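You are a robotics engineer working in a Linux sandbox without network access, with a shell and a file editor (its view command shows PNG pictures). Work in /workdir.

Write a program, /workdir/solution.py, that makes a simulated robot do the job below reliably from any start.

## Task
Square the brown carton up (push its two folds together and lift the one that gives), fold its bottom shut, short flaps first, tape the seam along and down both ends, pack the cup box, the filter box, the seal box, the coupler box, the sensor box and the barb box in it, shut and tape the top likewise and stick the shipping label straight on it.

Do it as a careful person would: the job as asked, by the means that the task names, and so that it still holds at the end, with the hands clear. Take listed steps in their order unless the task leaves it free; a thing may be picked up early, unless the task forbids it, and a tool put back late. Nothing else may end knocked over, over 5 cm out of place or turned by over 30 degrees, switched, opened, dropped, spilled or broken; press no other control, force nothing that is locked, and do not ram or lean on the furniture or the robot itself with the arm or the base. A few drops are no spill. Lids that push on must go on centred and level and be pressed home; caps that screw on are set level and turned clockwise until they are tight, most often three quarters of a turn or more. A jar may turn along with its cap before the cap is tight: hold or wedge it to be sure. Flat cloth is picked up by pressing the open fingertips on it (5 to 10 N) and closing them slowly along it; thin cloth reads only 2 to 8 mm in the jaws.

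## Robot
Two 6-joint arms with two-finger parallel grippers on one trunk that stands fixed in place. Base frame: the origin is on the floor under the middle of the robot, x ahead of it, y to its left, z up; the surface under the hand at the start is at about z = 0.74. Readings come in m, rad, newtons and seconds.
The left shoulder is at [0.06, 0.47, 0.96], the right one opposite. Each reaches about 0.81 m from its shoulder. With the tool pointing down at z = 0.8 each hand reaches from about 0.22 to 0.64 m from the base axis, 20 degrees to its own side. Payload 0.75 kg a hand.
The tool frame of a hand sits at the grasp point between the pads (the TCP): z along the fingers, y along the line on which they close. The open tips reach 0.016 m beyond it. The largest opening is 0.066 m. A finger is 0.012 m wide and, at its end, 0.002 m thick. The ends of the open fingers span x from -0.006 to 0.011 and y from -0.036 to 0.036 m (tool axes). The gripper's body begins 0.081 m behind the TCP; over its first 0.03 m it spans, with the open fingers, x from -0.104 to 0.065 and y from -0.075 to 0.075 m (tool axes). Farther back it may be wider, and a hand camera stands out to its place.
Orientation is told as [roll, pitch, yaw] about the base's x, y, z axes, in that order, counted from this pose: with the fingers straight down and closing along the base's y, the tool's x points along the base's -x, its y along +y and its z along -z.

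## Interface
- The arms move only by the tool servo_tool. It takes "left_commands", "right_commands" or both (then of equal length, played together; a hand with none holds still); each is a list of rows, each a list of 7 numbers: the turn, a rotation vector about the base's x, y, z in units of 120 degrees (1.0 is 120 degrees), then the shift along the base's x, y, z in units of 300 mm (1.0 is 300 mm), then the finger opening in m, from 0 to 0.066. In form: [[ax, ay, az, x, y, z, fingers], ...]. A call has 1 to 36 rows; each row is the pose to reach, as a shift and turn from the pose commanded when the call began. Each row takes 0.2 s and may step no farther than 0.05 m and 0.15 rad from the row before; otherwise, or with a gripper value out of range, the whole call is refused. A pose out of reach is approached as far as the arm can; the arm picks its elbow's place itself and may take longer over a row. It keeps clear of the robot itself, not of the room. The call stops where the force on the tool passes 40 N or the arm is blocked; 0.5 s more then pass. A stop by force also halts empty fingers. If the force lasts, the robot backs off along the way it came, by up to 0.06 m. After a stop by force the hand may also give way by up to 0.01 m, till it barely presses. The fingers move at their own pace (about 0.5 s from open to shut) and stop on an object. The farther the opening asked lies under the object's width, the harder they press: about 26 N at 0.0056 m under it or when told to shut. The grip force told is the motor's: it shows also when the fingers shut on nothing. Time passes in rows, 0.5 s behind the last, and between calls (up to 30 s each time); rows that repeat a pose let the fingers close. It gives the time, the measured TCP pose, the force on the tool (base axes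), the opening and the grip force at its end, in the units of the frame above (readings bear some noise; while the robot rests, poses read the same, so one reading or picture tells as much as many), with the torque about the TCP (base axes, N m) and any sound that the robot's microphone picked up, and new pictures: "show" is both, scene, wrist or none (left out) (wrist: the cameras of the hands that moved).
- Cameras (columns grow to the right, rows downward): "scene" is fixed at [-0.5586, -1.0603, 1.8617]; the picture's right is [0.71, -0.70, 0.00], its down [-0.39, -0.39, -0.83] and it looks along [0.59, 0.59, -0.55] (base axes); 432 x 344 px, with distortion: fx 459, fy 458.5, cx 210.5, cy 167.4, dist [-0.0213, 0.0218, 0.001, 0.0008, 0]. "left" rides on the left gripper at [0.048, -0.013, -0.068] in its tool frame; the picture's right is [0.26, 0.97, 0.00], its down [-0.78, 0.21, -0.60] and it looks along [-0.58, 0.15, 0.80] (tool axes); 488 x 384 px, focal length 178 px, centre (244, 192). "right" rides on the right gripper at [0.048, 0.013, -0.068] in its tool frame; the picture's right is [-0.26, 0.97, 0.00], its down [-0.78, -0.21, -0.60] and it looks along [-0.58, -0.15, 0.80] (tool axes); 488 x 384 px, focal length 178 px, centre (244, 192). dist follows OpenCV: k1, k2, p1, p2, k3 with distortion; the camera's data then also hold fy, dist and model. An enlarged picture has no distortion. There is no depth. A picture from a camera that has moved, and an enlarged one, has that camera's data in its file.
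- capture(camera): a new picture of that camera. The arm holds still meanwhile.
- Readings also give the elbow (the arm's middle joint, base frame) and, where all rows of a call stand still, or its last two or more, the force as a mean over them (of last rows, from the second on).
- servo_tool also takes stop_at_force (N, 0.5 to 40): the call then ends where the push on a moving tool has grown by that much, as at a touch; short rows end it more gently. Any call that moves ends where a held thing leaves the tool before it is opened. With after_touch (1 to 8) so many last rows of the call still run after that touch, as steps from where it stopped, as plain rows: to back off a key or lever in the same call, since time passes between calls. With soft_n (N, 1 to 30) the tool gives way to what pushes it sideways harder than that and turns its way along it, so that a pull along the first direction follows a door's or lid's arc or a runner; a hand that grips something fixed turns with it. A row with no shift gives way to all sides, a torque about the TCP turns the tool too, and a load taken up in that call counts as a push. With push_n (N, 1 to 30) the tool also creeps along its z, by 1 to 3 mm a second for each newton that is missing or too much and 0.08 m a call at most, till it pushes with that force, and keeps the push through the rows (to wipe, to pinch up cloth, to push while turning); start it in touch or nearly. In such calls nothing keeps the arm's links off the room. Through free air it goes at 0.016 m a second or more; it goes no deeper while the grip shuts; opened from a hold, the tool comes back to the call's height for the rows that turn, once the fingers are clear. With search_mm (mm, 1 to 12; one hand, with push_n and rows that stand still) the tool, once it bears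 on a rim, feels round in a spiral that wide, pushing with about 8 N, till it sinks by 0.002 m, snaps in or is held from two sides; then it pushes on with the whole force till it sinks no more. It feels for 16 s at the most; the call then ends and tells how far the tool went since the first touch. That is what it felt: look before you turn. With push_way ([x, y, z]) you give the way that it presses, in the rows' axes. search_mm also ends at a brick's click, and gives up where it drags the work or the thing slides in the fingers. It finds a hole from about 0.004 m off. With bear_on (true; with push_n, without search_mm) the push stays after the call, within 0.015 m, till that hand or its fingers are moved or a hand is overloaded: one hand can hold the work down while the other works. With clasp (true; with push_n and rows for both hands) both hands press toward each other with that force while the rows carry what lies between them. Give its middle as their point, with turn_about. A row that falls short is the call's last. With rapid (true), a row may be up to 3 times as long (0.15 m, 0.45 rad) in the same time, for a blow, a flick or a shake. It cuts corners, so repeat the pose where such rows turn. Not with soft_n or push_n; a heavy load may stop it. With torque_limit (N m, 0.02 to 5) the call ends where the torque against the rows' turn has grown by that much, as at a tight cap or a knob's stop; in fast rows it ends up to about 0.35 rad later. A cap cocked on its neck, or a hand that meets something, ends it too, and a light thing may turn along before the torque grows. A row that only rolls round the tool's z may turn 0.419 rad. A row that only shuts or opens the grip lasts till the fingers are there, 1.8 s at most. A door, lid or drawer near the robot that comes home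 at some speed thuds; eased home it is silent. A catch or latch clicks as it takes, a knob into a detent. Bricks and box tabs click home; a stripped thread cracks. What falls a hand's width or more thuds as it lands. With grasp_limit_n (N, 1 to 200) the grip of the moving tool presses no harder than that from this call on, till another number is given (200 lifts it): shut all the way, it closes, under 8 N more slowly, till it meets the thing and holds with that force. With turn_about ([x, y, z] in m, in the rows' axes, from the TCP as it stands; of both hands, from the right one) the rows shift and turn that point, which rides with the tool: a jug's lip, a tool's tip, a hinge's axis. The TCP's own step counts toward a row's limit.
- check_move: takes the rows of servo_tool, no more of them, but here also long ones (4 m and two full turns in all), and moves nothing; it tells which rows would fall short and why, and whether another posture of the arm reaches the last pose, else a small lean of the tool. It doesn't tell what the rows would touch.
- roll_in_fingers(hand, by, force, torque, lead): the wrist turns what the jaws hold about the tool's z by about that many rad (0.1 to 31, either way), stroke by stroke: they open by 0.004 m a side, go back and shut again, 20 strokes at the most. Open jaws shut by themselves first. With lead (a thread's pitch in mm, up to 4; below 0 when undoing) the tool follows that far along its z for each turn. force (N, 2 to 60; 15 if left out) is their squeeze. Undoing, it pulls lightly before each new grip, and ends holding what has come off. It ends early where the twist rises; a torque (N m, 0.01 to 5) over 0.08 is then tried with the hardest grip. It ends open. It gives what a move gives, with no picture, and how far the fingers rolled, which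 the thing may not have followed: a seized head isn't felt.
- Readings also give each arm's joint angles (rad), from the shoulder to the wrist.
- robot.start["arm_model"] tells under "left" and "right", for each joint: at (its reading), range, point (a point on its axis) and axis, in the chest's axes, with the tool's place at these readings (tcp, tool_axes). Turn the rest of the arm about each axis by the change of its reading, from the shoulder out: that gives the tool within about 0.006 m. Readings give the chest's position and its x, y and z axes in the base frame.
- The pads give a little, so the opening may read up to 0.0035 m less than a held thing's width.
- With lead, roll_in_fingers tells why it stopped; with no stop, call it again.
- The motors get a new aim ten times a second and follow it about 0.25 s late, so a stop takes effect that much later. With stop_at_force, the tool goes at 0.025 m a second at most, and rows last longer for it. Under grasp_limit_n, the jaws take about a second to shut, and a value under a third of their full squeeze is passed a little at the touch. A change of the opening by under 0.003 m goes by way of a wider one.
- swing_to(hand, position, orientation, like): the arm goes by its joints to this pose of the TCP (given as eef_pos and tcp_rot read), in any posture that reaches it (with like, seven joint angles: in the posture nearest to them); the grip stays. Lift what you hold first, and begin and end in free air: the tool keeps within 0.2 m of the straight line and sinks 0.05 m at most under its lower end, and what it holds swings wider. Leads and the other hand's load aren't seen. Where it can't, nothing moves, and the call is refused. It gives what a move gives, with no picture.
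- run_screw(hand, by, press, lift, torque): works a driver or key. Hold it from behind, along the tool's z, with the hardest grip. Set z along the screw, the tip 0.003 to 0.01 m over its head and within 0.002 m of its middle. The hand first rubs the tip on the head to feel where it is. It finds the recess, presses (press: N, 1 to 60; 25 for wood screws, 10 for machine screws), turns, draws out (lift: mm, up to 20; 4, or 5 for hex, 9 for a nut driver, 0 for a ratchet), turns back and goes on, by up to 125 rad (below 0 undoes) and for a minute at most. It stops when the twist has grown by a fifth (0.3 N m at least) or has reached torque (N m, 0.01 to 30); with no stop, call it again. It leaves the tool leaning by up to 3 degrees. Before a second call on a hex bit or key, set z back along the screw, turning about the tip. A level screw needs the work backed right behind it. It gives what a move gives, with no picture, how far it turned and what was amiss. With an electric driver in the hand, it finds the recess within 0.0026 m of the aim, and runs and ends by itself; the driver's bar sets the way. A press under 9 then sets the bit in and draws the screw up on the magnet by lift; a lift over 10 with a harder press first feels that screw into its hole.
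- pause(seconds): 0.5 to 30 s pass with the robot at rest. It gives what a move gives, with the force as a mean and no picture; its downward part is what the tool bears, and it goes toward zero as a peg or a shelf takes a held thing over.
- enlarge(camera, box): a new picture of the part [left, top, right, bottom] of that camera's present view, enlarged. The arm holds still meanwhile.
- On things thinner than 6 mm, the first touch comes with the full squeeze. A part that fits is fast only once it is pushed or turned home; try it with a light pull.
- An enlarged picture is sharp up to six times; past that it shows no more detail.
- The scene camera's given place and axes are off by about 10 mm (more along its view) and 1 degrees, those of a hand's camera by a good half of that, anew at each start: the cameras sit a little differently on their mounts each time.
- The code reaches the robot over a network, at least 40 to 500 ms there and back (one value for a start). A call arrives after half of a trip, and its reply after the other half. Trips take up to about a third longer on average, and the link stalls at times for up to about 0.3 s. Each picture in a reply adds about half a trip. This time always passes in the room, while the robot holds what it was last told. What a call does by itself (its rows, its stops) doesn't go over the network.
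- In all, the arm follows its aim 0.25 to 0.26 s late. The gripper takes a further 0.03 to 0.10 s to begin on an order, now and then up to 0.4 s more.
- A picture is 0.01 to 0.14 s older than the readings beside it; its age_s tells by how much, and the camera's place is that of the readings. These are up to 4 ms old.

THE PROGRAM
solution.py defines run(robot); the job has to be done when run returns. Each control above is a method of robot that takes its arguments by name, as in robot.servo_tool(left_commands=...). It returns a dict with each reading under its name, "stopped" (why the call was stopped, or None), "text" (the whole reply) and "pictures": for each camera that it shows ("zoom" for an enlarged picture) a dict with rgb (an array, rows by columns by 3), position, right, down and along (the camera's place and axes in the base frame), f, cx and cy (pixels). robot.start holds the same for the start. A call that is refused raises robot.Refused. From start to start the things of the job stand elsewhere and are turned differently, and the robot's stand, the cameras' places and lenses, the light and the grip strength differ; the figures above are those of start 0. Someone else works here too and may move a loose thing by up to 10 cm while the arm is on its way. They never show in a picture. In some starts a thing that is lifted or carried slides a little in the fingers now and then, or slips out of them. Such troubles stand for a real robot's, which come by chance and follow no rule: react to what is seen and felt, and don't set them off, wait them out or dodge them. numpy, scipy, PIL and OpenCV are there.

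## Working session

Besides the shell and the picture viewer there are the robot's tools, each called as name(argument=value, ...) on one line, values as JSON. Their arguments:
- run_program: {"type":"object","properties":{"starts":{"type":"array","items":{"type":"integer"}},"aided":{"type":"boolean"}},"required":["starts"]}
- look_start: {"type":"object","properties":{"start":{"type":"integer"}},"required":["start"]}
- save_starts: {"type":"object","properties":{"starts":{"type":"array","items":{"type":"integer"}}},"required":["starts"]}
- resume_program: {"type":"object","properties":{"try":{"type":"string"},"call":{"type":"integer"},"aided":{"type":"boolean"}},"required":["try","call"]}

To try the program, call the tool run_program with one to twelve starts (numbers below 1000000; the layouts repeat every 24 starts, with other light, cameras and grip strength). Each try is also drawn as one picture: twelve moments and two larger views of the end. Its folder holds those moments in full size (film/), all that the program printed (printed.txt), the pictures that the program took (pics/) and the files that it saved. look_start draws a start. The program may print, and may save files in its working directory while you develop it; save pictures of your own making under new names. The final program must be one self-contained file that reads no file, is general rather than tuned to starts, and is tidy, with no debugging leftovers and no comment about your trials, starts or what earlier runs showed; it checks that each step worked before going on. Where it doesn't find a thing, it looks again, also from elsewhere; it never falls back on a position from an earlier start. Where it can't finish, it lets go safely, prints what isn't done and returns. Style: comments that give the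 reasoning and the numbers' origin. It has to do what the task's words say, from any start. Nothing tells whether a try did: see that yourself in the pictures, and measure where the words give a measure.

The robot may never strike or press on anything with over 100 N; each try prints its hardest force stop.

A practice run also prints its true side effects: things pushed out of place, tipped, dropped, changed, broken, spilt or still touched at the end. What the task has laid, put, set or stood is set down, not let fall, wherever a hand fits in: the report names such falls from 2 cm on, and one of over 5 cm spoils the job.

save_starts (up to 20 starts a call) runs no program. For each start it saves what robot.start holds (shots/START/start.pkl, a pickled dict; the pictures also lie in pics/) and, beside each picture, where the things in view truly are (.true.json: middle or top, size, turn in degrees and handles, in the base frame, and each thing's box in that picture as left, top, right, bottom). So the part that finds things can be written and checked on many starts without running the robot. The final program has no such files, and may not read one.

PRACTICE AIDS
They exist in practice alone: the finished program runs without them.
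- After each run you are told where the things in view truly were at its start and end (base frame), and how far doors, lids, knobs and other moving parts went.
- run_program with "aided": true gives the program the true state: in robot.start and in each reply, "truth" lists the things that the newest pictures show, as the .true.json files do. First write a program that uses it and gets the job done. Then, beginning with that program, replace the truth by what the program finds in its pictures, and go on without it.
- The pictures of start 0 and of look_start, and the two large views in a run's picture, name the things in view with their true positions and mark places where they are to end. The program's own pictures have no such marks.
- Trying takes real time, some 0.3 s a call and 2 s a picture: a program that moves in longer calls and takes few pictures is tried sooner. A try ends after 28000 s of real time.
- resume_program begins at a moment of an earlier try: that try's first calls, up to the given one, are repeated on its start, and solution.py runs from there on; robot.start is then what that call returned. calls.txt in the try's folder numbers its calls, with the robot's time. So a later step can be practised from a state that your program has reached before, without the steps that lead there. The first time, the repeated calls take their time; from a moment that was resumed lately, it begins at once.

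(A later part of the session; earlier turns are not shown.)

View /tmp/m.png

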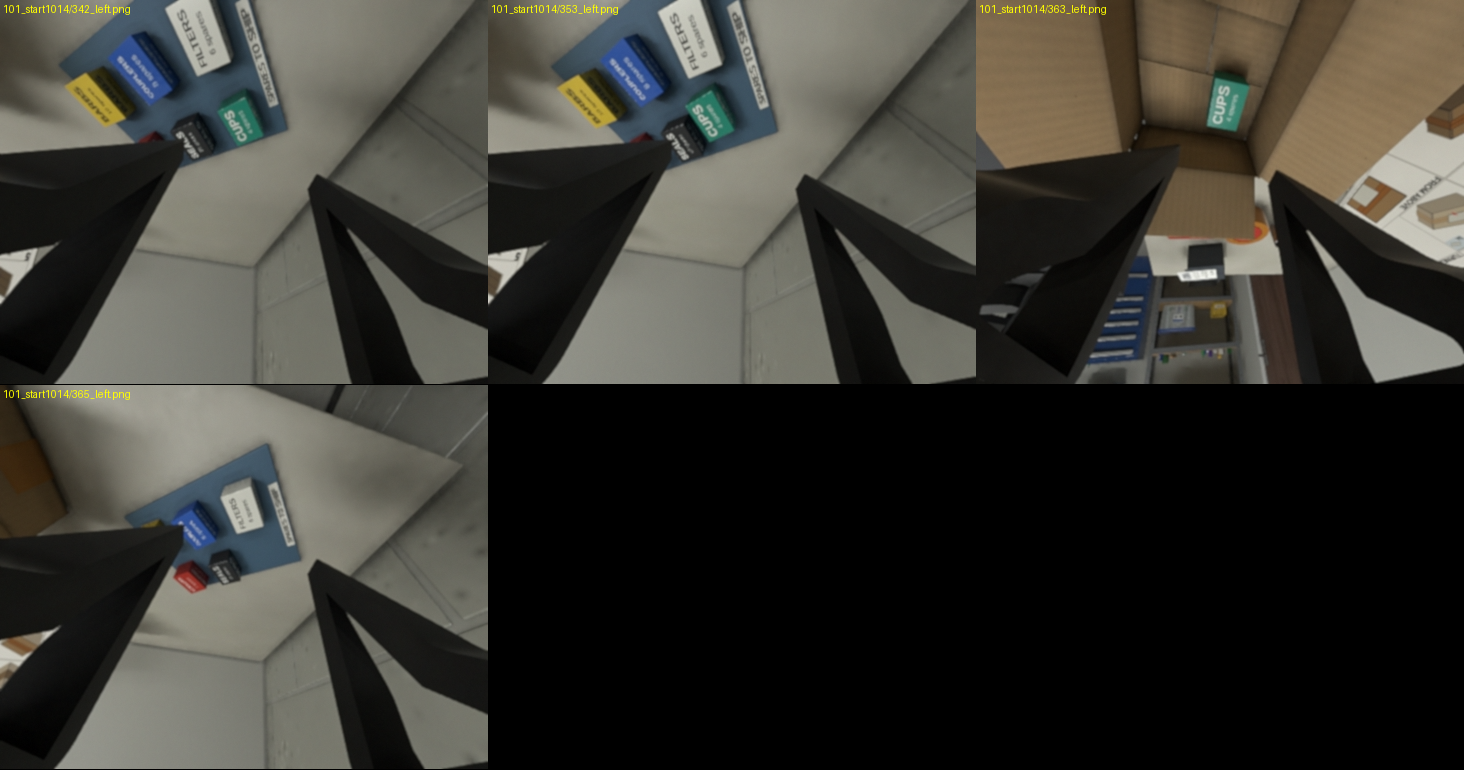

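run_program(starts=[1009,1011,1013,1016,1018,1023,1024,1025,1026,1029,1030,1031])

```text
start 1009: the program ran to its end; ended at 1245 s after 529 calls; force stops 0; side effects: none; picture: runs/102_start1009/film.png
truly, at the start (base frame, m): brown carton middle [0.431, 0.071, 0.742], turned -76.0 degrees; cup box middle [0.641, 0.419, 0.765], turned 121.0 degrees; brown carton inside top [0.39, 0.06, 0.823], turned -76.0 degrees; filter box middle [0.597, 0.504, 0.765], turned 114.0 degrees; seal box middle [0.571, 0.381, 0.765], turned 116.0 degrees; coupler box middle [0.526, 0.466, 0.765], turned 123.0 degrees; sensor box middle [0.5, 0.344, 0.765], turned 122.0 degrees; barb box middle [0.455, 0.429, 0.765], turned 115.0 degrees; shipping label middle [0.46, -0.448, 0.815], turned -116.0 degrees; brown carton front bottom flap middle [0.345, 0.048, 0.742], turned to 0.0 degrees (shut 90.0, open 0.0); brown carton left bottom flap middle [0.341, 0.079, 0.748], turned to 0.0 degrees (shut 90.0, open 0.0); brown carton back bottom flap middle [0.385, -0.106, 0.751], turned to 0.0 degrees (shut 90.0, open 0.0); brown carton left wall middle [0.424, 0.1, 0.748], turned to 2.0 degrees (shut 90.0, open 0.0); brown carton back wall middle [0.471, -0.084, 0.751], turned to 178.0 degrees (shut 90.0, open 0.0); brown carton left top flap middle [0.506, 0.121, 0.748], turned to 0.0 degrees (shut 90.0, open 0.0); brown carton front top flap middle [0.517, 0.093, 0.742], turned to 0.0 degrees (shut 90.0, open 0.0)
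truly, at the end (base frame, m): brown carton middle [0.435, 0.062, 0.79], turned -36.0 degrees; shipping label middle [0.37, -0.031, 0.84], turned -124.0 degrees; label feeder middle [0.484, -0.459, 0.777], turned -116.0 degrees; red tape gun middle [0.415, -0.28, 0.769], turned -8.0 degrees; parts board middle [0.555, 0.428, 0.744], turned 118.0 degrees
truly, parts that move: brown carton front bottom flap turns from 90 (shut) to 0 (open) degrees: 0 at the start, 0 to 90.3 on the way, 90 at the end; brown carton left bottom flap turns from 90 (shut) to 0 (open) degrees: 0 at the start, -3.4 to 91.7 on the way, 89.7 at the end; brown carton back bottom flap turns from 90 (shut) to 0 (open) degrees: 0 at the start, -3.5 to 90.3 on the way, 90 at the end; brown carton left wall turns from 90 (shut) to 0 (open) degrees: 2 at the start, 2 to 120.8 on the way, 88.6 at the end; brown carton back wall turns from 90 (shut) to 0 (open) degrees: 178 at the start, 45 to 178 on the way, 91.4 at the end; brown carton left top flap turns from 90 (shut) to 0 (open) degrees: 0 at the start, -56.9 to 94.5 on the way, 89.8 at the end; brown carton front top flap turns from 90 (shut) to 0 (open) degrees: 0 at the start, -88.3 to 90.3 on the way, 89.9 at the end; brown carton right wall turns from 90 (shut) to 0 (open) degrees: 2 at the start, 2 to 135 on the way, 88.6 at the end
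Trying to pack the coupler box: the box slipped out.
Done.

start 1011: the program ran to its end; ended at 1192 s after 510 calls; force stops 0; side effects: none; picture: runs/102_start1011/film.png
truly, at the start (base frame, m): brown carton middle [0.459, 0.098, 0.742], turned -87.0 degrees; cup box middle [0.478, 0.458, 0.765], turned -41.0 degrees; brown carton inside top [0.417, 0.096, 0.823], turned -87.0 degrees; filter box middle [0.548, 0.391, 0.765], turned -48.0 degrees; seal box middle [0.534, 0.515, 0.765], turned -46.0 degrees; coupler box middle [0.603, 0.449, 0.765], turned -39.0 degrees; sensor box middle [0.589, 0.573, 0.765], turned -40.0 degrees; barb box middle [0.659, 0.506, 0.765], turned -47.0 degrees; shipping label middle [0.418, -0.452, 0.815], turned -88.0 degrees; brown carton back bottom flap middle [0.379, -0.066, 0.751], turned to 0.0 degrees (shut 90.0, open 0.0); brown carton front bottom flap middle [0.371, 0.093, 0.742], turned to 0.0 degrees (shut 90.0, open 0.0); brown carton right bottom flap middle [0.385, -0.096, 0.745], turned to -0.0 degrees (shut 90.0, open 0.0); brown carton left bottom flap middle [0.373, 0.124, 0.748], turned to 0.0 degrees (shut 90.0, open 0.0); brown carton back wall middle [0.468, -0.062, 0.751], turned to 178.0 degrees (shut 90.0, open 0.0); brown carton left wall middle [0.458, 0.128, 0.748], turned to 2.0 degrees (shut 90.0, open 0.0); brown carton back top flap middle [0.556, -0.057, 0.751], turned to 0.0 degrees (shut 90.0, open 0.0)
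truly, at the end (base frame, m): brown carton middle [0.445, 0.066, 0.79], turned -36.0 degrees; shipping label middle [0.38, -0.028, 0.84], turned -125.0 degrees; label feeder middle [0.443, -0.451, 0.777], turned -88.0 degrees; red tape gun middle [0.44, -0.266, 0.769], turned 5.0 degrees; parts board middle [0.563, 0.476, 0.744], turned -44.0 degrees
truly, parts that move: brown carton back bottom flap turns from 90 (shut) to 0 (open) degrees: 0 at the start, 0 to 90.3 on the way, 90 at the end; brown carton front bottom flap turns from 90 (shut) to 0 (open) degrees: 0 at the start, -1.5 to 90.3 on the way, 90 at the end; brown carton right bottom flap turns from 90 (shut) to 0 (open) degrees: -0 at the start, -0.7 to 95.3 on the way, 89.7 at the end; brown carton left bottom flap turns from 90 (shut) to 0 (open) degrees: 0 at the start, -0.4 to 92.1 on the way, 89.7 at the end; brown carton back wall turns from 90 (shut) to 0 (open) degrees: 178 at the start, 45 to 178 on the way, 91.7 at the end; brown carton left wall turns from 90 (shut) to 0 (open) degrees: 2 at the start, 2 to 118.8 on the way, 88.3 at the end; brown carton back top flap turns from 90 (shut) to 0 (open) degrees: 0 at the start, -86.7 to 90.3 on the way, 90 at the end; brown carton left top flap turns from 90 (shut) to 0 (open) degrees: 0 at the start, -57.3 to 94.6 on the way, 89.7 at the end
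Done.

start 1013: the program ran to its end; ended at 1345 s after 549 calls; force stops 0; side effects: none; picture: runs/102_start1013/film.png
truly, at the start (base frame, m): brown carton middle [0.48, 0.001, 0.742], turned -78.0 degrees; cup box middle [0.47, 0.356, 0.765], turned -111.0 degrees; brown carton inside top [0.439, -0.008, 0.823], turned -78.0 degrees; filter box middle [0.431, 0.268, 0.765], turned -118.0 degrees; seal box middle [0.543, 0.324, 0.765], turned -116.0 degrees; coupler box middle [0.504, 0.236, 0.765], turned -109.0 degrees; sensor box middle [0.616, 0.291, 0.765], turned -110.0 degrees; barb box middle [0.577, 0.203, 0.765], turned -117.0 degrees; shipping label middle [0.511, -0.578, 0.815], turned -77.0 degrees; parts board middle [0.516, 0.283, 0.744], turned -114.0 degrees; brown carton left bottom flap middle [0.391, 0.013, 0.748], turned to 0.0 degrees (shut 90.0, open 0.0); brown carton front bottom flap middle [0.394, -0.018, 0.742], turned to 0.0 degrees (shut 90.0, open 0.0); brown carton back bottom flap middle [0.428, -0.174, 0.751], turned to 0.0 degrees (shut 90.0, open 0.0); brown carton left wall middle [0.474, 0.031, 0.748], turned to 2.0 degrees (shut 90.0, open 0.0); brown carton left top flap middle [0.557, 0.049, 0.748], turned to 0.0 degrees (shut 90.0, open 0.0); brown carton back wall middle [0.515, -0.155, 0.751], turned to 178.0 degrees (shut 90.0, open 0.0)
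truly, at the end (base frame, m): brown carton middle [0.511, 0.008, 0.79], turned -44.0 degrees; shipping label middle [0.435, -0.077, 0.84], turned -133.0 degrees; label feeder middle [0.536, -0.572, 0.777], turned -77.0 degrees; red tape gun middle [0.552, -0.415, 0.769], turned -4.0 degrees; parts board middle [0.516, 0.283, 0.744], turned -114.0 degrees
truly, parts that move: brown carton left bottom flap turns from 90 (shut) to 0 (open) degrees: 0 at the start, -3.8 to 92.5 on the way, 89.7 at the end; brown carton front bottom flap turns from 90 (shut) to 0 (open) degrees: 0 at the start, 0 to 90.3 on the way, 90 at the end; brown carton back bottom flap turns from 90 (shut) to 0 (open) degrees: 0 at the start, -2 to 90.3 on the way, 90 at the end; brown carton left wall turns from 90 (shut) to 0 (open) degrees: 2 at the start, 2 to 119.5 on the way, 88.7 at the end; brown carton left top flap turns from 90 (shut) to 0 (open) degrees: 0 at the start, -61.3 to 94.4 on the way, 89.8 at the end; brown carton back wall turns from 90 (shut) to 0 (open) degrees: 178 at the start, 45 to 178 on the way, 91.3 at the end; brown carton back top flap turns from 90 (shut) to 0 (open) degrees: 0 at the start, -84.7 to 90.3 on the way, 90.1 at the end; brown carton right top flap turns from 90 (shut) to 0 (open) degrees: -0 at the start, -60.2 to 95.8 on the way, 89.8 at the end
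Trying to pack the seal box: the seal box is not in the hand.
Done.

start 1016: the program ran to its end; ended at 1343 s after 524 calls; force stops 0; side effects: none; picture: runs/102_start1016/film.png
truly, at the start (base frame, m): brown carton middle [0.408, 0.163, 0.742], turned -92.0 degrees; cup box middle [0.467, 0.557, 0.765], turned -133.0 degrees; brown carton inside top [0.366, 0.165, 0.823], turned -92.0 degrees; filter box middle [0.398, 0.491, 0.765], turned -140.0 degrees; seal box middle [0.522, 0.499, 0.765], turned -138.0 degrees; coupler box middle [0.453, 0.433, 0.765], turned -131.0 degrees; sensor box middle [0.577, 0.441, 0.765], turned -132.0 degrees; barb box middle [0.508, 0.375, 0.765], turned -139.0 degrees; shipping label middle [0.432, -0.377, 0.815], turned -62.0 degrees; brown carton back bottom flap middle [0.314, 0.006, 0.751], turned to 0.0 degrees (shut 90.0, open 0.0); brown carton back wall middle [0.403, 0.004, 0.751], turned to 178.0 degrees (shut 90.0, open 0.0); brown carton front bottom flap middle [0.32, 0.166, 0.742], turned to 0.0 degrees (shut 90.0, open 0.0); brown carton left bottom flap middle [0.325, 0.196, 0.748], turned to 0.0 degrees (shut 90.0, open 0.0); brown carton back top flap middle [0.492, 0.001, 0.751], turned to 0.0 degrees (shut 90.0, open 0.0); brown carton left wall middle [0.409, 0.193, 0.748], turned to 2.0 degrees (shut 90.0, open 0.0); parts board middle [0.482, 0.472, 0.744], turned -136.0 degrees
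truly, at the end (base frame, m): brown carton middle [0.437, 0.12, 0.79], turned -33.0 degrees; shipping label middle [0.381, 0.024, 0.84], turned -121.0 degrees; label feeder middle [0.455, -0.365, 0.777], turned -62.0 degrees; parts board middle [0.482, 0.472, 0.744], turned -136.0 degrees; brown carton left top flap middle [0.336, 0.089, 0.834], turned to 89.8 degrees (shut 90.0, open 0.0); red tape gun middle [0.458, -0.187, 0.769], turned 4.0 degrees
truly, parts that move: brown carton back bottom flap turns from 90 (shut) to 0 (open) degrees: 0 at the start, -4 to 90.3 on the way, 90 at the end; brown carton back wall turns from 90 (shut) to 0 (open) degrees: 178 at the start, 45 to 178 on the way, 91.6 at the end; brown carton front bottom flap turns from 90 (shut) to 0 (open) degrees: 0 at the start, -0.8 to 90.3 on the way, 90 at the end; brown carton left bottom flap turns from 90 (shut) to 0 (open) degrees: 0 at the start, -6.7 to 91.2 on the way, 89.7 at the end; brown carton back top flap turns from 90 (shut) to 0 (open) degrees: 0 at the start, -85.4 to 90.3 on the way, 90.1 at the end; brown carton left wall turns from 90 (shut) to 0 (open) degrees: 2 at the start, 2 to 123.1 on the way, 88.4 at the end; brown carton left top flap turns from 90 (shut) to 0 (open) degrees: 0 at the start, -72.6 to 99.3 on the way, 89.8 at the end; brown carton front top flap turns from 90 (shut) to 0 (open) degrees: 0 at the start, -90.7 to 90.3 on the way, 89.9 at the end
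Done.

start 1018: the program ran to its end; ended at 1235 s after 512 calls; force stops 0; side effects: none; picture: runs/102_start1018/film.png
truly, at the start (base frame, m): brown carton middle [0.379, 0.09, 0.742], turned -90.0 degrees; cup box middle [0.592, 0.485, 0.765], turned -171.0 degrees; brown carton inside top [0.336, 0.09, 0.823], turned -90.0 degrees; filter box middle [0.497, 0.474, 0.765], turned -178.0 degrees; seal box middle [0.601, 0.405, 0.765], turned -176.0 degrees; coupler box middle [0.505, 0.395, 0.765], turned -169.0 degrees; sensor box middle [0.609, 0.326, 0.765], turned -170.0 degrees; barb box middle [0.514, 0.315, 0.765], turned -177.0 degrees; shipping label middle [0.422, -0.43, 0.815], turned -90.0 degrees; brown carton back bottom flap middle [0.29, -0.07, 0.751], turned to 0.0 degrees (shut 90.0, open 0.0); brown carton front bottom flap middle [0.29, 0.09, 0.742], turned to 0.0 degrees (shut 90.0, open 0.0); brown carton left bottom flap middle [0.294, 0.12, 0.748], turned to 0.0 degrees (shut 90.0, open 0.0); brown carton back wall middle [0.378, -0.07, 0.751], turned to 178.0 degrees (shut 90.0, open 0.0); brown carton right bottom flap middle [0.294, -0.1, 0.745], turned to -0.0 degrees (shut 90.0, open 0.0); brown carton left wall middle [0.378, 0.12, 0.748], turned to 2.0 degrees (shut 90.0, open 0.0); brown carton right wall middle [0.378, -0.1, 0.745], turned to 2.0 degrees (shut 90.0, open 0.0)
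truly, at the end (base frame, m): brown carton middle [0.441, 0.068, 0.79], turned -35.0 degrees; shipping label middle [0.377, -0.025, 0.84], turned -124.0 degrees; label feeder middle [0.448, -0.43, 0.777], turned -90.0 degrees; red tape gun middle [0.406, -0.301, 0.769], turned 6.0 degrees; parts board middle [0.552, 0.408, 0.744], turned -174.0 degrees
truly, parts that move: brown carton back bottom flap turns from 90 (shut) to 0 (open) degrees: 0 at the start, -1.3 to 90.3 on the way, 90 at the end; brown carton front bottom flap turns from 90 (shut) to 0 (open) degrees: 0 at the start, 0 to 90.3 on the way, 90 at the end; brown carton left bottom flap turns from 90 (shut) to 0 (open) degrees: 0 at the start, -1.5 to 92.3 on the way, 89.7 at the end; brown carton back wall turns from 90 (shut) to 0 (open) degrees: 178 at the start, 45 to 178 on the way, 91.6 at the end; brown carton right bottom flap turns from 90 (shut) to 0 (open) degrees: -0 at the start, -1.5 to 96.4 on the way, 89.7 at the end; brown carton left wall turns from 90 (shut) to 0 (open) degrees: 2 at the start, 2 to 123.2 on the way, 88.4 at the end; brown carton right wall turns from 90 (shut) to 0 (open) degrees: 2 at the start, 2 to 135 on the way, 88.4 at the end; brown carton right top flap turns from 90 (shut) to 0 (open) degrees: -0 at the start, -61.8 to 97 on the way, 89.7 at the end
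Done.

start 1023: the program ran to its end; ended at 1269 s after 527 calls; force stops 1, the hardest at 40 N; side effects: none; picture: runs/102_start1023/film.png
truly, at the start (base frame, m): brown carton middle [0.464, 0.037, 0.742], turned -85.0 degrees; cup box middle [0.561, 0.447, 0.765], turned 156.0 degrees; brown carton inside top [0.422, 0.034, 0.823], turned -85.0 degrees; filter box middle [0.475, 0.49, 0.765], turned 149.0 degrees; seal box middle [0.525, 0.375, 0.765], turned 151.0 degrees; coupler box middle [0.439, 0.418, 0.765], turned 158.0 degrees; sensor box middle [0.489, 0.304, 0.765], turned 157.0 degrees; barb box middle [0.403, 0.347, 0.765], turned 150.0 degrees; shipping label middle [0.572, -0.512, 0.815], turned -84.0 degrees; brown carton front bottom flap middle [0.376, 0.03, 0.742], turned to 0.0 degrees (shut 90.0, open 0.0); brown carton left bottom flap middle [0.377, 0.06, 0.748], turned to 0.0 degrees (shut 90.0, open 0.0); brown carton back bottom flap middle [0.39, -0.13, 0.751], turned to 0.0 degrees (shut 90.0, open 0.0); brown carton left wall middle [0.462, 0.067, 0.748], turned to 2.0 degrees (shut 90.0, open 0.0); brown carton back wall middle [0.478, -0.122, 0.751], turned to 178.0 degrees (shut 90.0, open 0.0); parts board middle [0.485, 0.404, 0.744], turned 153.0 degrees; brown carton left top flap middle [0.546, 0.075, 0.748], turned to 0.0 degrees (shut 90.0, open 0.0)
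truly, at the end (base frame, m): brown carton middle [0.476, 0.06, 0.79], turned -40.0 degrees; shipping label middle [0.409, -0.027, 0.84], turned -129.0 degrees; parts board middle [0.485, 0.404, 0.744], turned 153.0 degrees; red tape gun middle [0.538, -0.359, 0.769], turned -2.0 degrees; label feeder middle [0.598, -0.509, 0.777], turned -84.0 degrees
truly, parts that move: brown carton front bottom flap turns from 90 (shut) to 0 (open) degrees: 0 at the start, -1.5 to 90.3 on the way, 90 at the end; brown carton left bottom flap turns from 90 (shut) to 0 (open) degrees: 0 at the start, -5.8 to 95.8 on the way, 89.7 at the end; brown carton back bottom flap turns from 90 (shut) to 0 (open) degrees: 0 at the start, -4.1 to 90.3 on the way, 90 at the end; brown carton left wall turns from 90 (shut) to 0 (open) degrees: 2 at the start, 2 to 124.1 on the way, 88.4 at the end; brown carton back wall turns from 90 (shut) to 0 (open) degrees: 178 at the start, 45 to 178 on the way, 91.6 at the end; brown carton left top flap turns from 90 (shut) to 0 (open) degrees: 0 at the start, -61.3 to 99.7 on the way, 89.8 at the end; brown carton back top flap turns from 90 (shut) to 0 (open) degrees: 0 at the start, -88.7 to 90.3 on the way, 90.1 at the end; brown carton right top flap turns from 90 (shut) to 0 (open) degrees: -0 at the start, -59.8 to 100.4 on the way, 89.8 at the end
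Trying to square the carton up: stopped in row 4 (left hand): the force on the tool passed its limit at 40 N (the readings are from after the stop); the commanded pose is now the measured one.
Done.

start 1024: the program ran to its end; ended at 1280 s after 515 calls; force stops 0; side effects: none; picture: runs/102_start1024/film.png
truly, at the start (base frame, m): brown carton middle [0.417, 0.101, 0.742], turned -110.0 degrees; cup box middle [0.462, 0.483, 0.765], turned -83.0 degrees; brown carton inside top [0.378, 0.116, 0.823], turned -110.0 degrees; filter box middle [0.468, 0.387, 0.765], turned -90.0 degrees; seal box middle [0.542, 0.487, 0.765], turned -88.0 degrees; coupler box middle [0.548, 0.392, 0.765], turned -81.0 degrees; sensor box middle [0.622, 0.492, 0.765], turned -82.0 degrees; barb box middle [0.628, 0.396, 0.765], turned -89.0 degrees; shipping label middle [0.422, -0.43, 0.815], turned -90.0 degrees; brown carton back bottom flap middle [0.278, -0.018, 0.751], turned to 0.0 degrees (shut 90.0, open 0.0); brown carton right bottom flap middle [0.272, -0.047, 0.745], turned to -0.0 degrees (shut 90.0, open 0.0); brown carton back wall middle [0.362, -0.049, 0.751], turned to 178.0 degrees (shut 90.0, open 0.0); brown carton right wall middle [0.351, -0.077, 0.745], turned to 2.0 degrees (shut 90.0, open 0.0); brown carton front bottom flap middle [0.334, 0.132, 0.742], turned to 0.0 degrees (shut 90.0, open 0.0); brown carton left bottom flap middle [0.348, 0.159, 0.748], turned to 0.0 degrees (shut 90.0, open 0.0); brown carton left wall middle [0.428, 0.129, 0.748], turned to 2.0 degrees (shut 90.0, open 0.0)
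truly, at the end (base frame, m): brown carton middle [0.445, 0.06, 0.79], turned -37.0 degrees; shipping label middle [0.381, -0.029, 0.84], turned -126.0 degrees; label feeder middle [0.447, -0.431, 0.777], turned -90.0 degrees; red tape gun middle [0.417, -0.3, 0.769], turned 7.0 degrees; parts board middle [0.537, 0.439, 0.744], turned -87.0 degrees
truly, parts that move: brown carton back bottom flap turns from 90 (shut) to 0 (open) degrees: 0 at the start, -3.5 to 90.3 on the way, 90 at the end; brown carton right bottom flap turns from 90 (shut) to 0 (open) degrees: -0 at the start, -2.5 to 97.2 on the way, 89.7 at the end; brown carton back wall turns from 90 (shut) to 0 (open) degrees: 178 at the start, 45 to 178 on the way, 91.6 at the end; brown carton right wall turns from 90 (shut) to 0 (open) degrees: 2 at the start, 2 to 135 on the way, 88.4 at the end; brown carton front bottom flap turns from 90 (shut) to 0 (open) degrees: 0 at the start, 0 to 90.3 on the way, 90 at the end; brown carton left bottom flap turns from 90 (shut) to 0 (open) degrees: 0 at the start, -2.9 to 93.8 on the way, 89.7 at the end; brown carton left wall turns from 90 (shut) to 0 (open) degrees: 2 at the start, 2 to 123.6 on the way, 88.4 at the end; brown carton right top flap turns from 90 (shut) to 0 (open) degrees: -0 at the start, -67.9 to 99.6 on the way, 89.9 at the end
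Done.

start 1025: the program ran to its end; ended at 1531 s after 558 calls; force stops 0; side effects: none; picture: runs/102_start1025/film.png
truly, at the start (base frame, m): brown carton middle [0.463, 0.069, 0.742], turned -80.0 degrees; cup box middle [0.394, 0.388, 0.765], turned -55.0 degrees; brown carton inside top [0.422, 0.061, 0.823], turned -80.0 degrees; filter box middle [0.444, 0.306, 0.765], turned -62.0 degrees; seal box middle [0.462, 0.43, 0.765], turned -60.0 degrees; coupler box middle [0.512, 0.348, 0.765], turned -53.0 degrees; sensor box middle [0.53, 0.472, 0.765], turned -54.0 degrees; barb box middle [0.58, 0.39, 0.765], turned -61.0 degrees; shipping label middle [0.426, -0.496, 0.815], turned -83.0 degrees; brown carton left bottom flap middle [0.374, 0.083, 0.748], turned to 0.0 degrees (shut 90.0, open 0.0); brown carton front bottom flap middle [0.376, 0.053, 0.742], turned to 0.0 degrees (shut 90.0, open 0.0); brown carton back bottom flap middle [0.404, -0.104, 0.751], turned to 0.0 degrees (shut 90.0, open 0.0); brown carton left wall middle [0.458, 0.098, 0.748], turned to 2.0 degrees (shut 90.0, open 0.0); brown carton back wall middle [0.491, -0.089, 0.751], turned to 178.0 degrees (shut 90.0, open 0.0); parts board middle [0.48, 0.385, 0.744], turned -58.0 degrees; brown carton left top flap middle [0.541, 0.113, 0.748], turned to 0.0 degrees (shut 90.0, open 0.0)
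truly, at the end (base frame, m): brown carton middle [0.436, 0.065, 0.79], turned -35.0 degrees; shipping label middle [0.378, -0.029, 0.84], turned -124.0 degrees; label feeder middle [0.452, -0.493, 0.777], turned -84.0 degrees; parts board middle [0.48, 0.385, 0.744], turned -58.0 degrees; red tape gun middle [0.467, -0.308, 0.769], turned 6.0 degrees
truly, parts that move: brown carton left bottom flap turns from 90 (shut) to 0 (open) degrees: 0 at the start, -5.9 to 95.1 on the way, 89.7 at the end; brown carton front bottom flap turns from 90 (shut) to 0 (open) degrees: 0 at the start, -0.1 to 90.3 on the way, 90 at the end; brown carton back bottom flap turns from 90 (shut) to 0 (open) degrees: 0 at the start, -3.3 to 90.3 on the way, 90 at the end; brown carton left wall turns from 90 (shut) to 0 (open) degrees: 2 at the start, 2 to 124.6 on the way, 88.5 at the end; brown carton back wall turns from 90 (shut) to 0 (open) degrees: 178 at the start, 45 to 178 on the way, 91.5 at the end; brown carton left top flap turns from 90 (shut) to 0 (open) degrees: 0 at the start, -56.1 to 96.3 on the way, 89.8 at the end; brown carton front top flap turns from 90 (shut) to 0 (open) degrees: 0 at the start, -90.4 to 90.3 on the way, 89.9 at the end; brown carton right bottom flap turns from 90 (shut) to 0 (open) degrees: -0 at the start, -6.7 to 98.1 on the way, 89.7 at the end
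Done.

start 1026: the program ran to its end; ended at 1289 s after 547 calls; force stops 0; side effects: none; picture: runs/102_start1026/film.png
truly, at the start (base frame, m): brown carton middle [0.407, 0.079, 0.742], turned -74.0 degrees; cup box middle [0.451, 0.292, 0.765], turned 40.0 degrees; brown carton inside top [0.367, 0.068, 0.823], turned -74.0 degrees; filter box middle [0.528, 0.35, 0.765], turned 33.0 degrees; seal box middle [0.403, 0.355, 0.765], turned 35.0 degrees; coupler box middle [0.479, 0.413, 0.765], turned 42.0 degrees; sensor box middle [0.355, 0.419, 0.765], turned 41.0 degrees; barb box middle [0.431, 0.477, 0.765], turned 34.0 degrees; shipping label middle [0.4, -0.465, 0.815], turned -94.0 degrees; parts board middle [0.446, 0.378, 0.744], turned 37.0 degrees; brown carton front bottom flap middle [0.322, 0.055, 0.742], turned to 0.0 degrees (shut 90.0, open 0.0); brown carton left bottom flap middle [0.317, 0.085, 0.748], turned to 0.0 degrees (shut 90.0, open 0.0); brown carton back bottom flap middle [0.365, -0.099, 0.751], turned to 0.0 degrees (shut 90.0, open 0.0); brown carton left wall middle [0.399, 0.108, 0.748], turned to 2.0 degrees (shut 90.0, open 0.0); brown carton back wall middle [0.451, -0.075, 0.751], turned to 178.0 degrees (shut 90.0, open 0.0); brown carton left top flap middle [0.481, 0.131, 0.748], turned to 0.0 degrees (shut 90.0, open 0.0)
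truly, at the end (base frame, m): brown carton middle [0.438, 0.064, 0.79], turned -35.0 degrees; shipping label middle [0.372, -0.028, 0.84], turned -125.0 degrees; label feeder middle [0.426, -0.467, 0.777], turned -94.0 degrees; red tape gun middle [0.414, -0.317, 0.769], turned 8.0 degrees; parts board middle [0.446, 0.378, 0.744], turned 37.0 degrees
truly, parts that move: brown carton front bottom flap turns from 90 (shut) to 0 (open) degrees: 0 at the start, 0 to 90.3 on the way, 90 at the end; brown carton left bottom flap turns from 90 (shut) to 0 (open) degrees: 0 at the start, -2.7 to 94.3 on the way, 89.7 at the end; brown carton back bottom flap turns from 90 (shut) to 0 (open) degrees: 0 at the start, -2.2 to 90.3 on the way, 90 at the end; brown carton left wall turns from 90 (shut) to 0 (open) degrees: 2 at the start, 2 to 121.9 on the way, 88.6 at the end; brown carton back wall turns from 90 (shut) to 0 (open) degrees: 178 at the start, 45 to 178 on the way, 91.4 at the end; brown carton left top flap turns from 90 (shut) to 0 (open) degrees: 0 at the start, -61.4 to 96.2 on the way, 89.8 at the end; brown carton front top flap turns from 90 (shut) to 0 (open) degrees: 0 at the start, -84.9 to 90.3 on the way, 89.9 at the end; brown carton right wall turns from 90 (shut) to 0 (open) degrees: 2 at the start, 2 to 135 on the way, 88.6 at the end
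Trying to pick up the tape gun: the tape gun slipped out.
Done.

start 1029: the program ran to its end; ended at 1300 s after 528 calls; force stops 0; side effects: none; picture: runs/102_start1029/film.png
truly, at the start (base frame, m): cup box middle [0.311, 0.453, 0.765], turned -90.0 degrees; brown carton inside top [0.409, 0.166, 0.823], turned -116.0 degrees; filter box middle [0.307, 0.358, 0.765], turned -97.0 degrees; seal box middle [0.391, 0.45, 0.765], turned -95.0 degrees; coupler box middle [0.387, 0.354, 0.765], turned -88.0 degrees; sensor box middle [0.471, 0.446, 0.765], turned -89.0 degrees; barb box middle [0.467, 0.35, 0.765], turned -96.0 degrees; shipping label middle [0.48, -0.507, 0.815], turned -78.0 degrees; brown carton back bottom flap middle [0.297, 0.042, 0.751], turned to 0.0 degrees (shut 90.0, open 0.0); brown carton back wall middle [0.377, 0.004, 0.751], turned to 178.0 degrees (shut 90.0, open 0.0); brown carton back top flap middle [0.458, -0.035, 0.751], turned to 0.0 degrees (shut 90.0, open 0.0); brown carton front bottom flap middle [0.366, 0.186, 0.742], turned to 0.0 degrees (shut 90.0, open 0.0); brown carton left bottom flap middle [0.383, 0.212, 0.748], turned to 0.0 degrees (shut 90.0, open 0.0); brown carton left wall middle [0.46, 0.175, 0.748], turned to 2.0 degrees (shut 90.0, open 0.0); parts board middle [0.381, 0.402, 0.744], turned -93.0 degrees; brown carton front top flap middle [0.527, 0.109, 0.742], turned to 0.0 degrees (shut 90.0, open 0.0)
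truly, at the end (base frame, m): brown carton middle [0.444, 0.069, 0.79], turned -35.0 degrees; shipping label middle [0.382, -0.024, 0.84], turned -124.0 degrees; parts board middle [0.381, 0.402, 0.744], turned -93.0 degrees; label feeder middle [0.505, -0.501, 0.777], turned -78.0 degrees; red tape gun middle [0.461, -0.322, 0.769], turned -2.0 degrees
truly, parts that move: brown carton back bottom flap turns from 90 (shut) to 0 (open) degrees: 0 at the start, -3.3 to 90.3 on the way, 90 at the end; brown carton back wall turns from 90 (shut) to 0 (open) degrees: 178 at the start, 45 to 178 on the way, 91.5 at the end; brown carton back top flap turns from 90 (shut) to 0 (open) degrees: 0 at the start, -84.1 to 90.3 on the way, 90.1 at the end; brown carton front bottom flap turns from 90 (shut) to 0 (open) degrees: 0 at the start, -0.4 to 90.3 on the way, 90 at the end; brown carton left bottom flap turns from 90 (shut) to 0 (open) degrees: 0 at the start, -3.6 to 93.5 on the way, 89.7 at the end; brown carton left wall turns from 90 (shut) to 0 (open) degrees: 2 at the start, 2 to 121.9 on the way, 88.5 at the end; brown carton front top flap turns from 90 (shut) to 0 (open) degrees: 0 at the start, -89 to 90.3 on the way, 89.9 at the end; brown carton left top flap turns from 90 (shut) to 0 (open) degrees: 0 at the start, -64.8 to 96.5 on the way, 89.8 at the end
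Trying to pack the filter box: the filter box is not in the hand.
Done.

start 1030: the program ran to its end; ended at 1362 s after 536 calls; force stops 0; side effects: none; picture: runs/102_start1030/film.png
truly, at the start (base frame, m): cup box middle [0.446, 0.532, 0.765], turned -89.0 degrees; brown carton inside top [0.424, 0.122, 0.823], turned -79.0 degrees; filter box middle [0.444, 0.436, 0.765], turned -96.0 degrees; seal box middle [0.526, 0.53, 0.765], turned -94.0 degrees; coupler box middle [0.524, 0.434, 0.765], turned -87.0 degrees; sensor box middle [0.606, 0.528, 0.765], turned -88.0 degrees; barb box middle [0.604, 0.432, 0.765], turned -95.0 degrees; shipping label middle [0.559, -0.503, 0.815], turned -80.0 degrees; brown carton front bottom flap middle [0.378, 0.114, 0.742], turned to 0.0 degrees (shut 90.0, open 0.0); brown carton back bottom flap middle [0.408, -0.043, 0.751], turned to 0.0 degrees (shut 90.0, open 0.0); brown carton left bottom flap middle [0.376, 0.144, 0.748], turned to 0.0 degrees (shut 90.0, open 0.0); brown carton back wall middle [0.495, -0.027, 0.751], turned to 178.0 degrees (shut 90.0, open 0.0); brown carton left wall middle [0.46, 0.16, 0.748], turned to 2.0 degrees (shut 90.0, open 0.0); parts board middle [0.517, 0.482, 0.744], turned -92.0 degrees; brown carton left top flap middle [0.543, 0.176, 0.748], turned to 0.0 degrees (shut 90.0, open 0.0); brown carton front top flap middle [0.553, 0.147, 0.742], turned to 0.0 degrees (shut 90.0, open 0.0)
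truly, at the end (base frame, m): brown carton middle [0.461, 0.046, 0.79], turned -38.0 degrees; shipping label middle [0.394, -0.044, 0.84], turned -126.0 degrees; parts board middle [0.517, 0.482, 0.744], turned -92.0 degrees; red tape gun middle [0.504, -0.315, 0.769], turned 15.0 degrees; label feeder middle [0.584, -0.498, 0.777], turned -80.0 degrees
truly, parts that move: brown carton front bottom flap turns from 90 (shut) to 0 (open) degrees: 0 at the start, 0 to 90.3 on the way, 90 at the end; brown carton back bottom flap turns from 90 (shut) to 0 (open) degrees: 0 at the start, -3.8 to 90.3 on the way, 90 at the end; brown carton left bottom flap turns from 90 (shut) to 0 (open) degrees: 0 at the start, -3.3 to 94.7 on the way, 89.7 at the end; brown carton back wall turns from 90 (shut) to 0 (open) degrees: 178 at the start, 45 to 178 on the way, 91.4 at the end; brown carton left wall turns from 90 (shut) to 0 (open) degrees: 2 at the start, 2 to 124.4 on the way, 88.6 at the end; brown carton left top flap turns from 90 (shut) to 0 (open) degrees: 0 at the start, -67.7 to 95.4 on the way, 89.8 at the end; brown carton front top flap turns from 90 (shut) to 0 (open) degrees: 0 at the start, -90 to 90.3 on the way, 89.9 at the end; brown carton right top flap turns from 90 (shut) to 0 (open) degrees: -0 at the start, -65.4 to 97 on the way, 89.8 at the end
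Trying to pack the coupler box: the box slipped out.
Trying to pack the coupler box: the box slipped out.
Done.

start 1031: the program ran to its end; ended at 1261 s after 531 calls; force stops 0; side effects: none; picture: runs/102_start1031/film.png
truly, at the start (base frame, m): cup box middle [0.581, 0.357, 0.765], turned -172.0 degrees; brown carton inside top [0.486, -0.01, 0.823], turned -90.0 degrees; filter box middle [0.485, 0.349, 0.765], turned -179.0 degrees; seal box middle [0.587, 0.277, 0.765], turned -177.0 degrees; coupler box middle [0.492, 0.269, 0.765], turned -170.0 degrees; sensor box middle [0.594, 0.198, 0.765], turned -171.0 degrees; barb box middle [0.499, 0.189, 0.765], turned -178.0 degrees; shipping label middle [0.572, -0.53, 0.815], turned -90.0 degrees; brown carton back bottom flap middle [0.44, -0.17, 0.751], turned to 0.0 degrees (shut 90.0, open 0.0); brown carton front bottom flap middle [0.44, -0.01, 0.742], turned to 0.0 degrees (shut 90.0, open 0.0); brown carton left bottom flap middle [0.444, 0.02, 0.748], turned to 0.0 degrees (shut 90.0, open 0.0); brown carton right bottom flap middle [0.444, -0.2, 0.745], turned to -0.0 degrees (shut 90.0, open 0.0); brown carton back wall middle [0.529, -0.17, 0.751], turned to 178.0 degrees (shut 90.0, open 0.0); brown carton left wall middle [0.528, 0.02, 0.748], turned to 2.0 degrees (shut 90.0, open 0.0); brown carton right wall middle [0.529, -0.2, 0.745], turned to 2.0 degrees (shut 90.0, open 0.0); parts board middle [0.539, 0.281, 0.744], turned -175.0 degrees
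truly, at the end (base frame, m): brown carton middle [0.516, 0.01, 0.79], turned -43.0 degrees; shipping label middle [0.44, -0.072, 0.84], turned -132.0 degrees; red tape gun middle [0.554, -0.397, 0.769], turned 6.0 degrees; label feeder middle [0.598, -0.53, 0.777], turned -90.0 degrees
truly, parts that move: brown carton back bottom flap turns from 90 (shut) to 0 (open) degrees: 0 at the start, -0.7 to 90.3 on the way, 90 at the end; brown carton front bottom flap turns from 90 (shut) to 0 (open) degrees: 0 at the start, 0 to 90.3 on the way, 90 at the end; brown carton left bottom flap turns from 90 (shut) to 0 (open) degrees: 0 at the start, -2.7 to 90.9 on the way, 89.7 at the end; brown carton right bottom flap turns from 90 (shut) to 0 (open) degrees: -0 at the start, -1.2 to 94.6 on the way, 89.7 at the end; brown carton back wall turns from 90 (shut) to 0 (open) degrees: 178 at the start, 45 to 178 on the way, 91.1 at the end; brown carton left wall turns from 90 (shut) to 0 (open) degrees: 2 at the start, 2 to 118.4 on the way, 88.9 at the end; brown carton right wall turns from 90 (shut) to 0 (open) degrees: 2 at the start, 2 to 135 on the way, 88.9 at the end; brown carton right top flap turns from 90 (shut) to 0 (open) degrees: -0 at the start, -59.7 to 95.1 on the way, 89.7 at the end
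Done.
```

```bash
cd /workdir; python3 tools/proof.py /tmp/p1.png runs/102_start10{09,11,13,16}; python3 tools/proof.py /tmp/p2.png runs/102_start10{18,23,24,25}; python3 tools/proof.py /tmp/p3.png runs/102_start10{26,29,30,31}
```

```text
runs/102_start1009 ['278_left.json', '545_left.json'] 423_right.json
runs/102_start1011 ['275_left.json', '527_left.json'] 405_right.json
runs/102_start1013 ['298_left.json', '566_left.json'] 444_right.json
runs/102_start1016 ['279_left.json', '541_left.json'] 417_right.json
runs/102_start1018 ['276_left.json', '530_left.json'] 407_right.json
runs/102_start1023 ['290_left.json', '545_left.json'] 422_right.json
runs/102_start1024 ['280_left.json', '533_left.json'] 411_right.json
runs/102_start1025 ['329_left.json', '581_left.json'] 459_right.json
runs/102_start1026 ['313_left.json', '563_left.json'] 442_right.json
runs/102_start1029 ['280_left.json', '547_left.json'] 425_right.json
runs/102_start1030 ['279_left.json', '555_left.json'] 433_right.json
runs/102_start1031 ['298_left.json', '548_left.json'] 427_right.json
```

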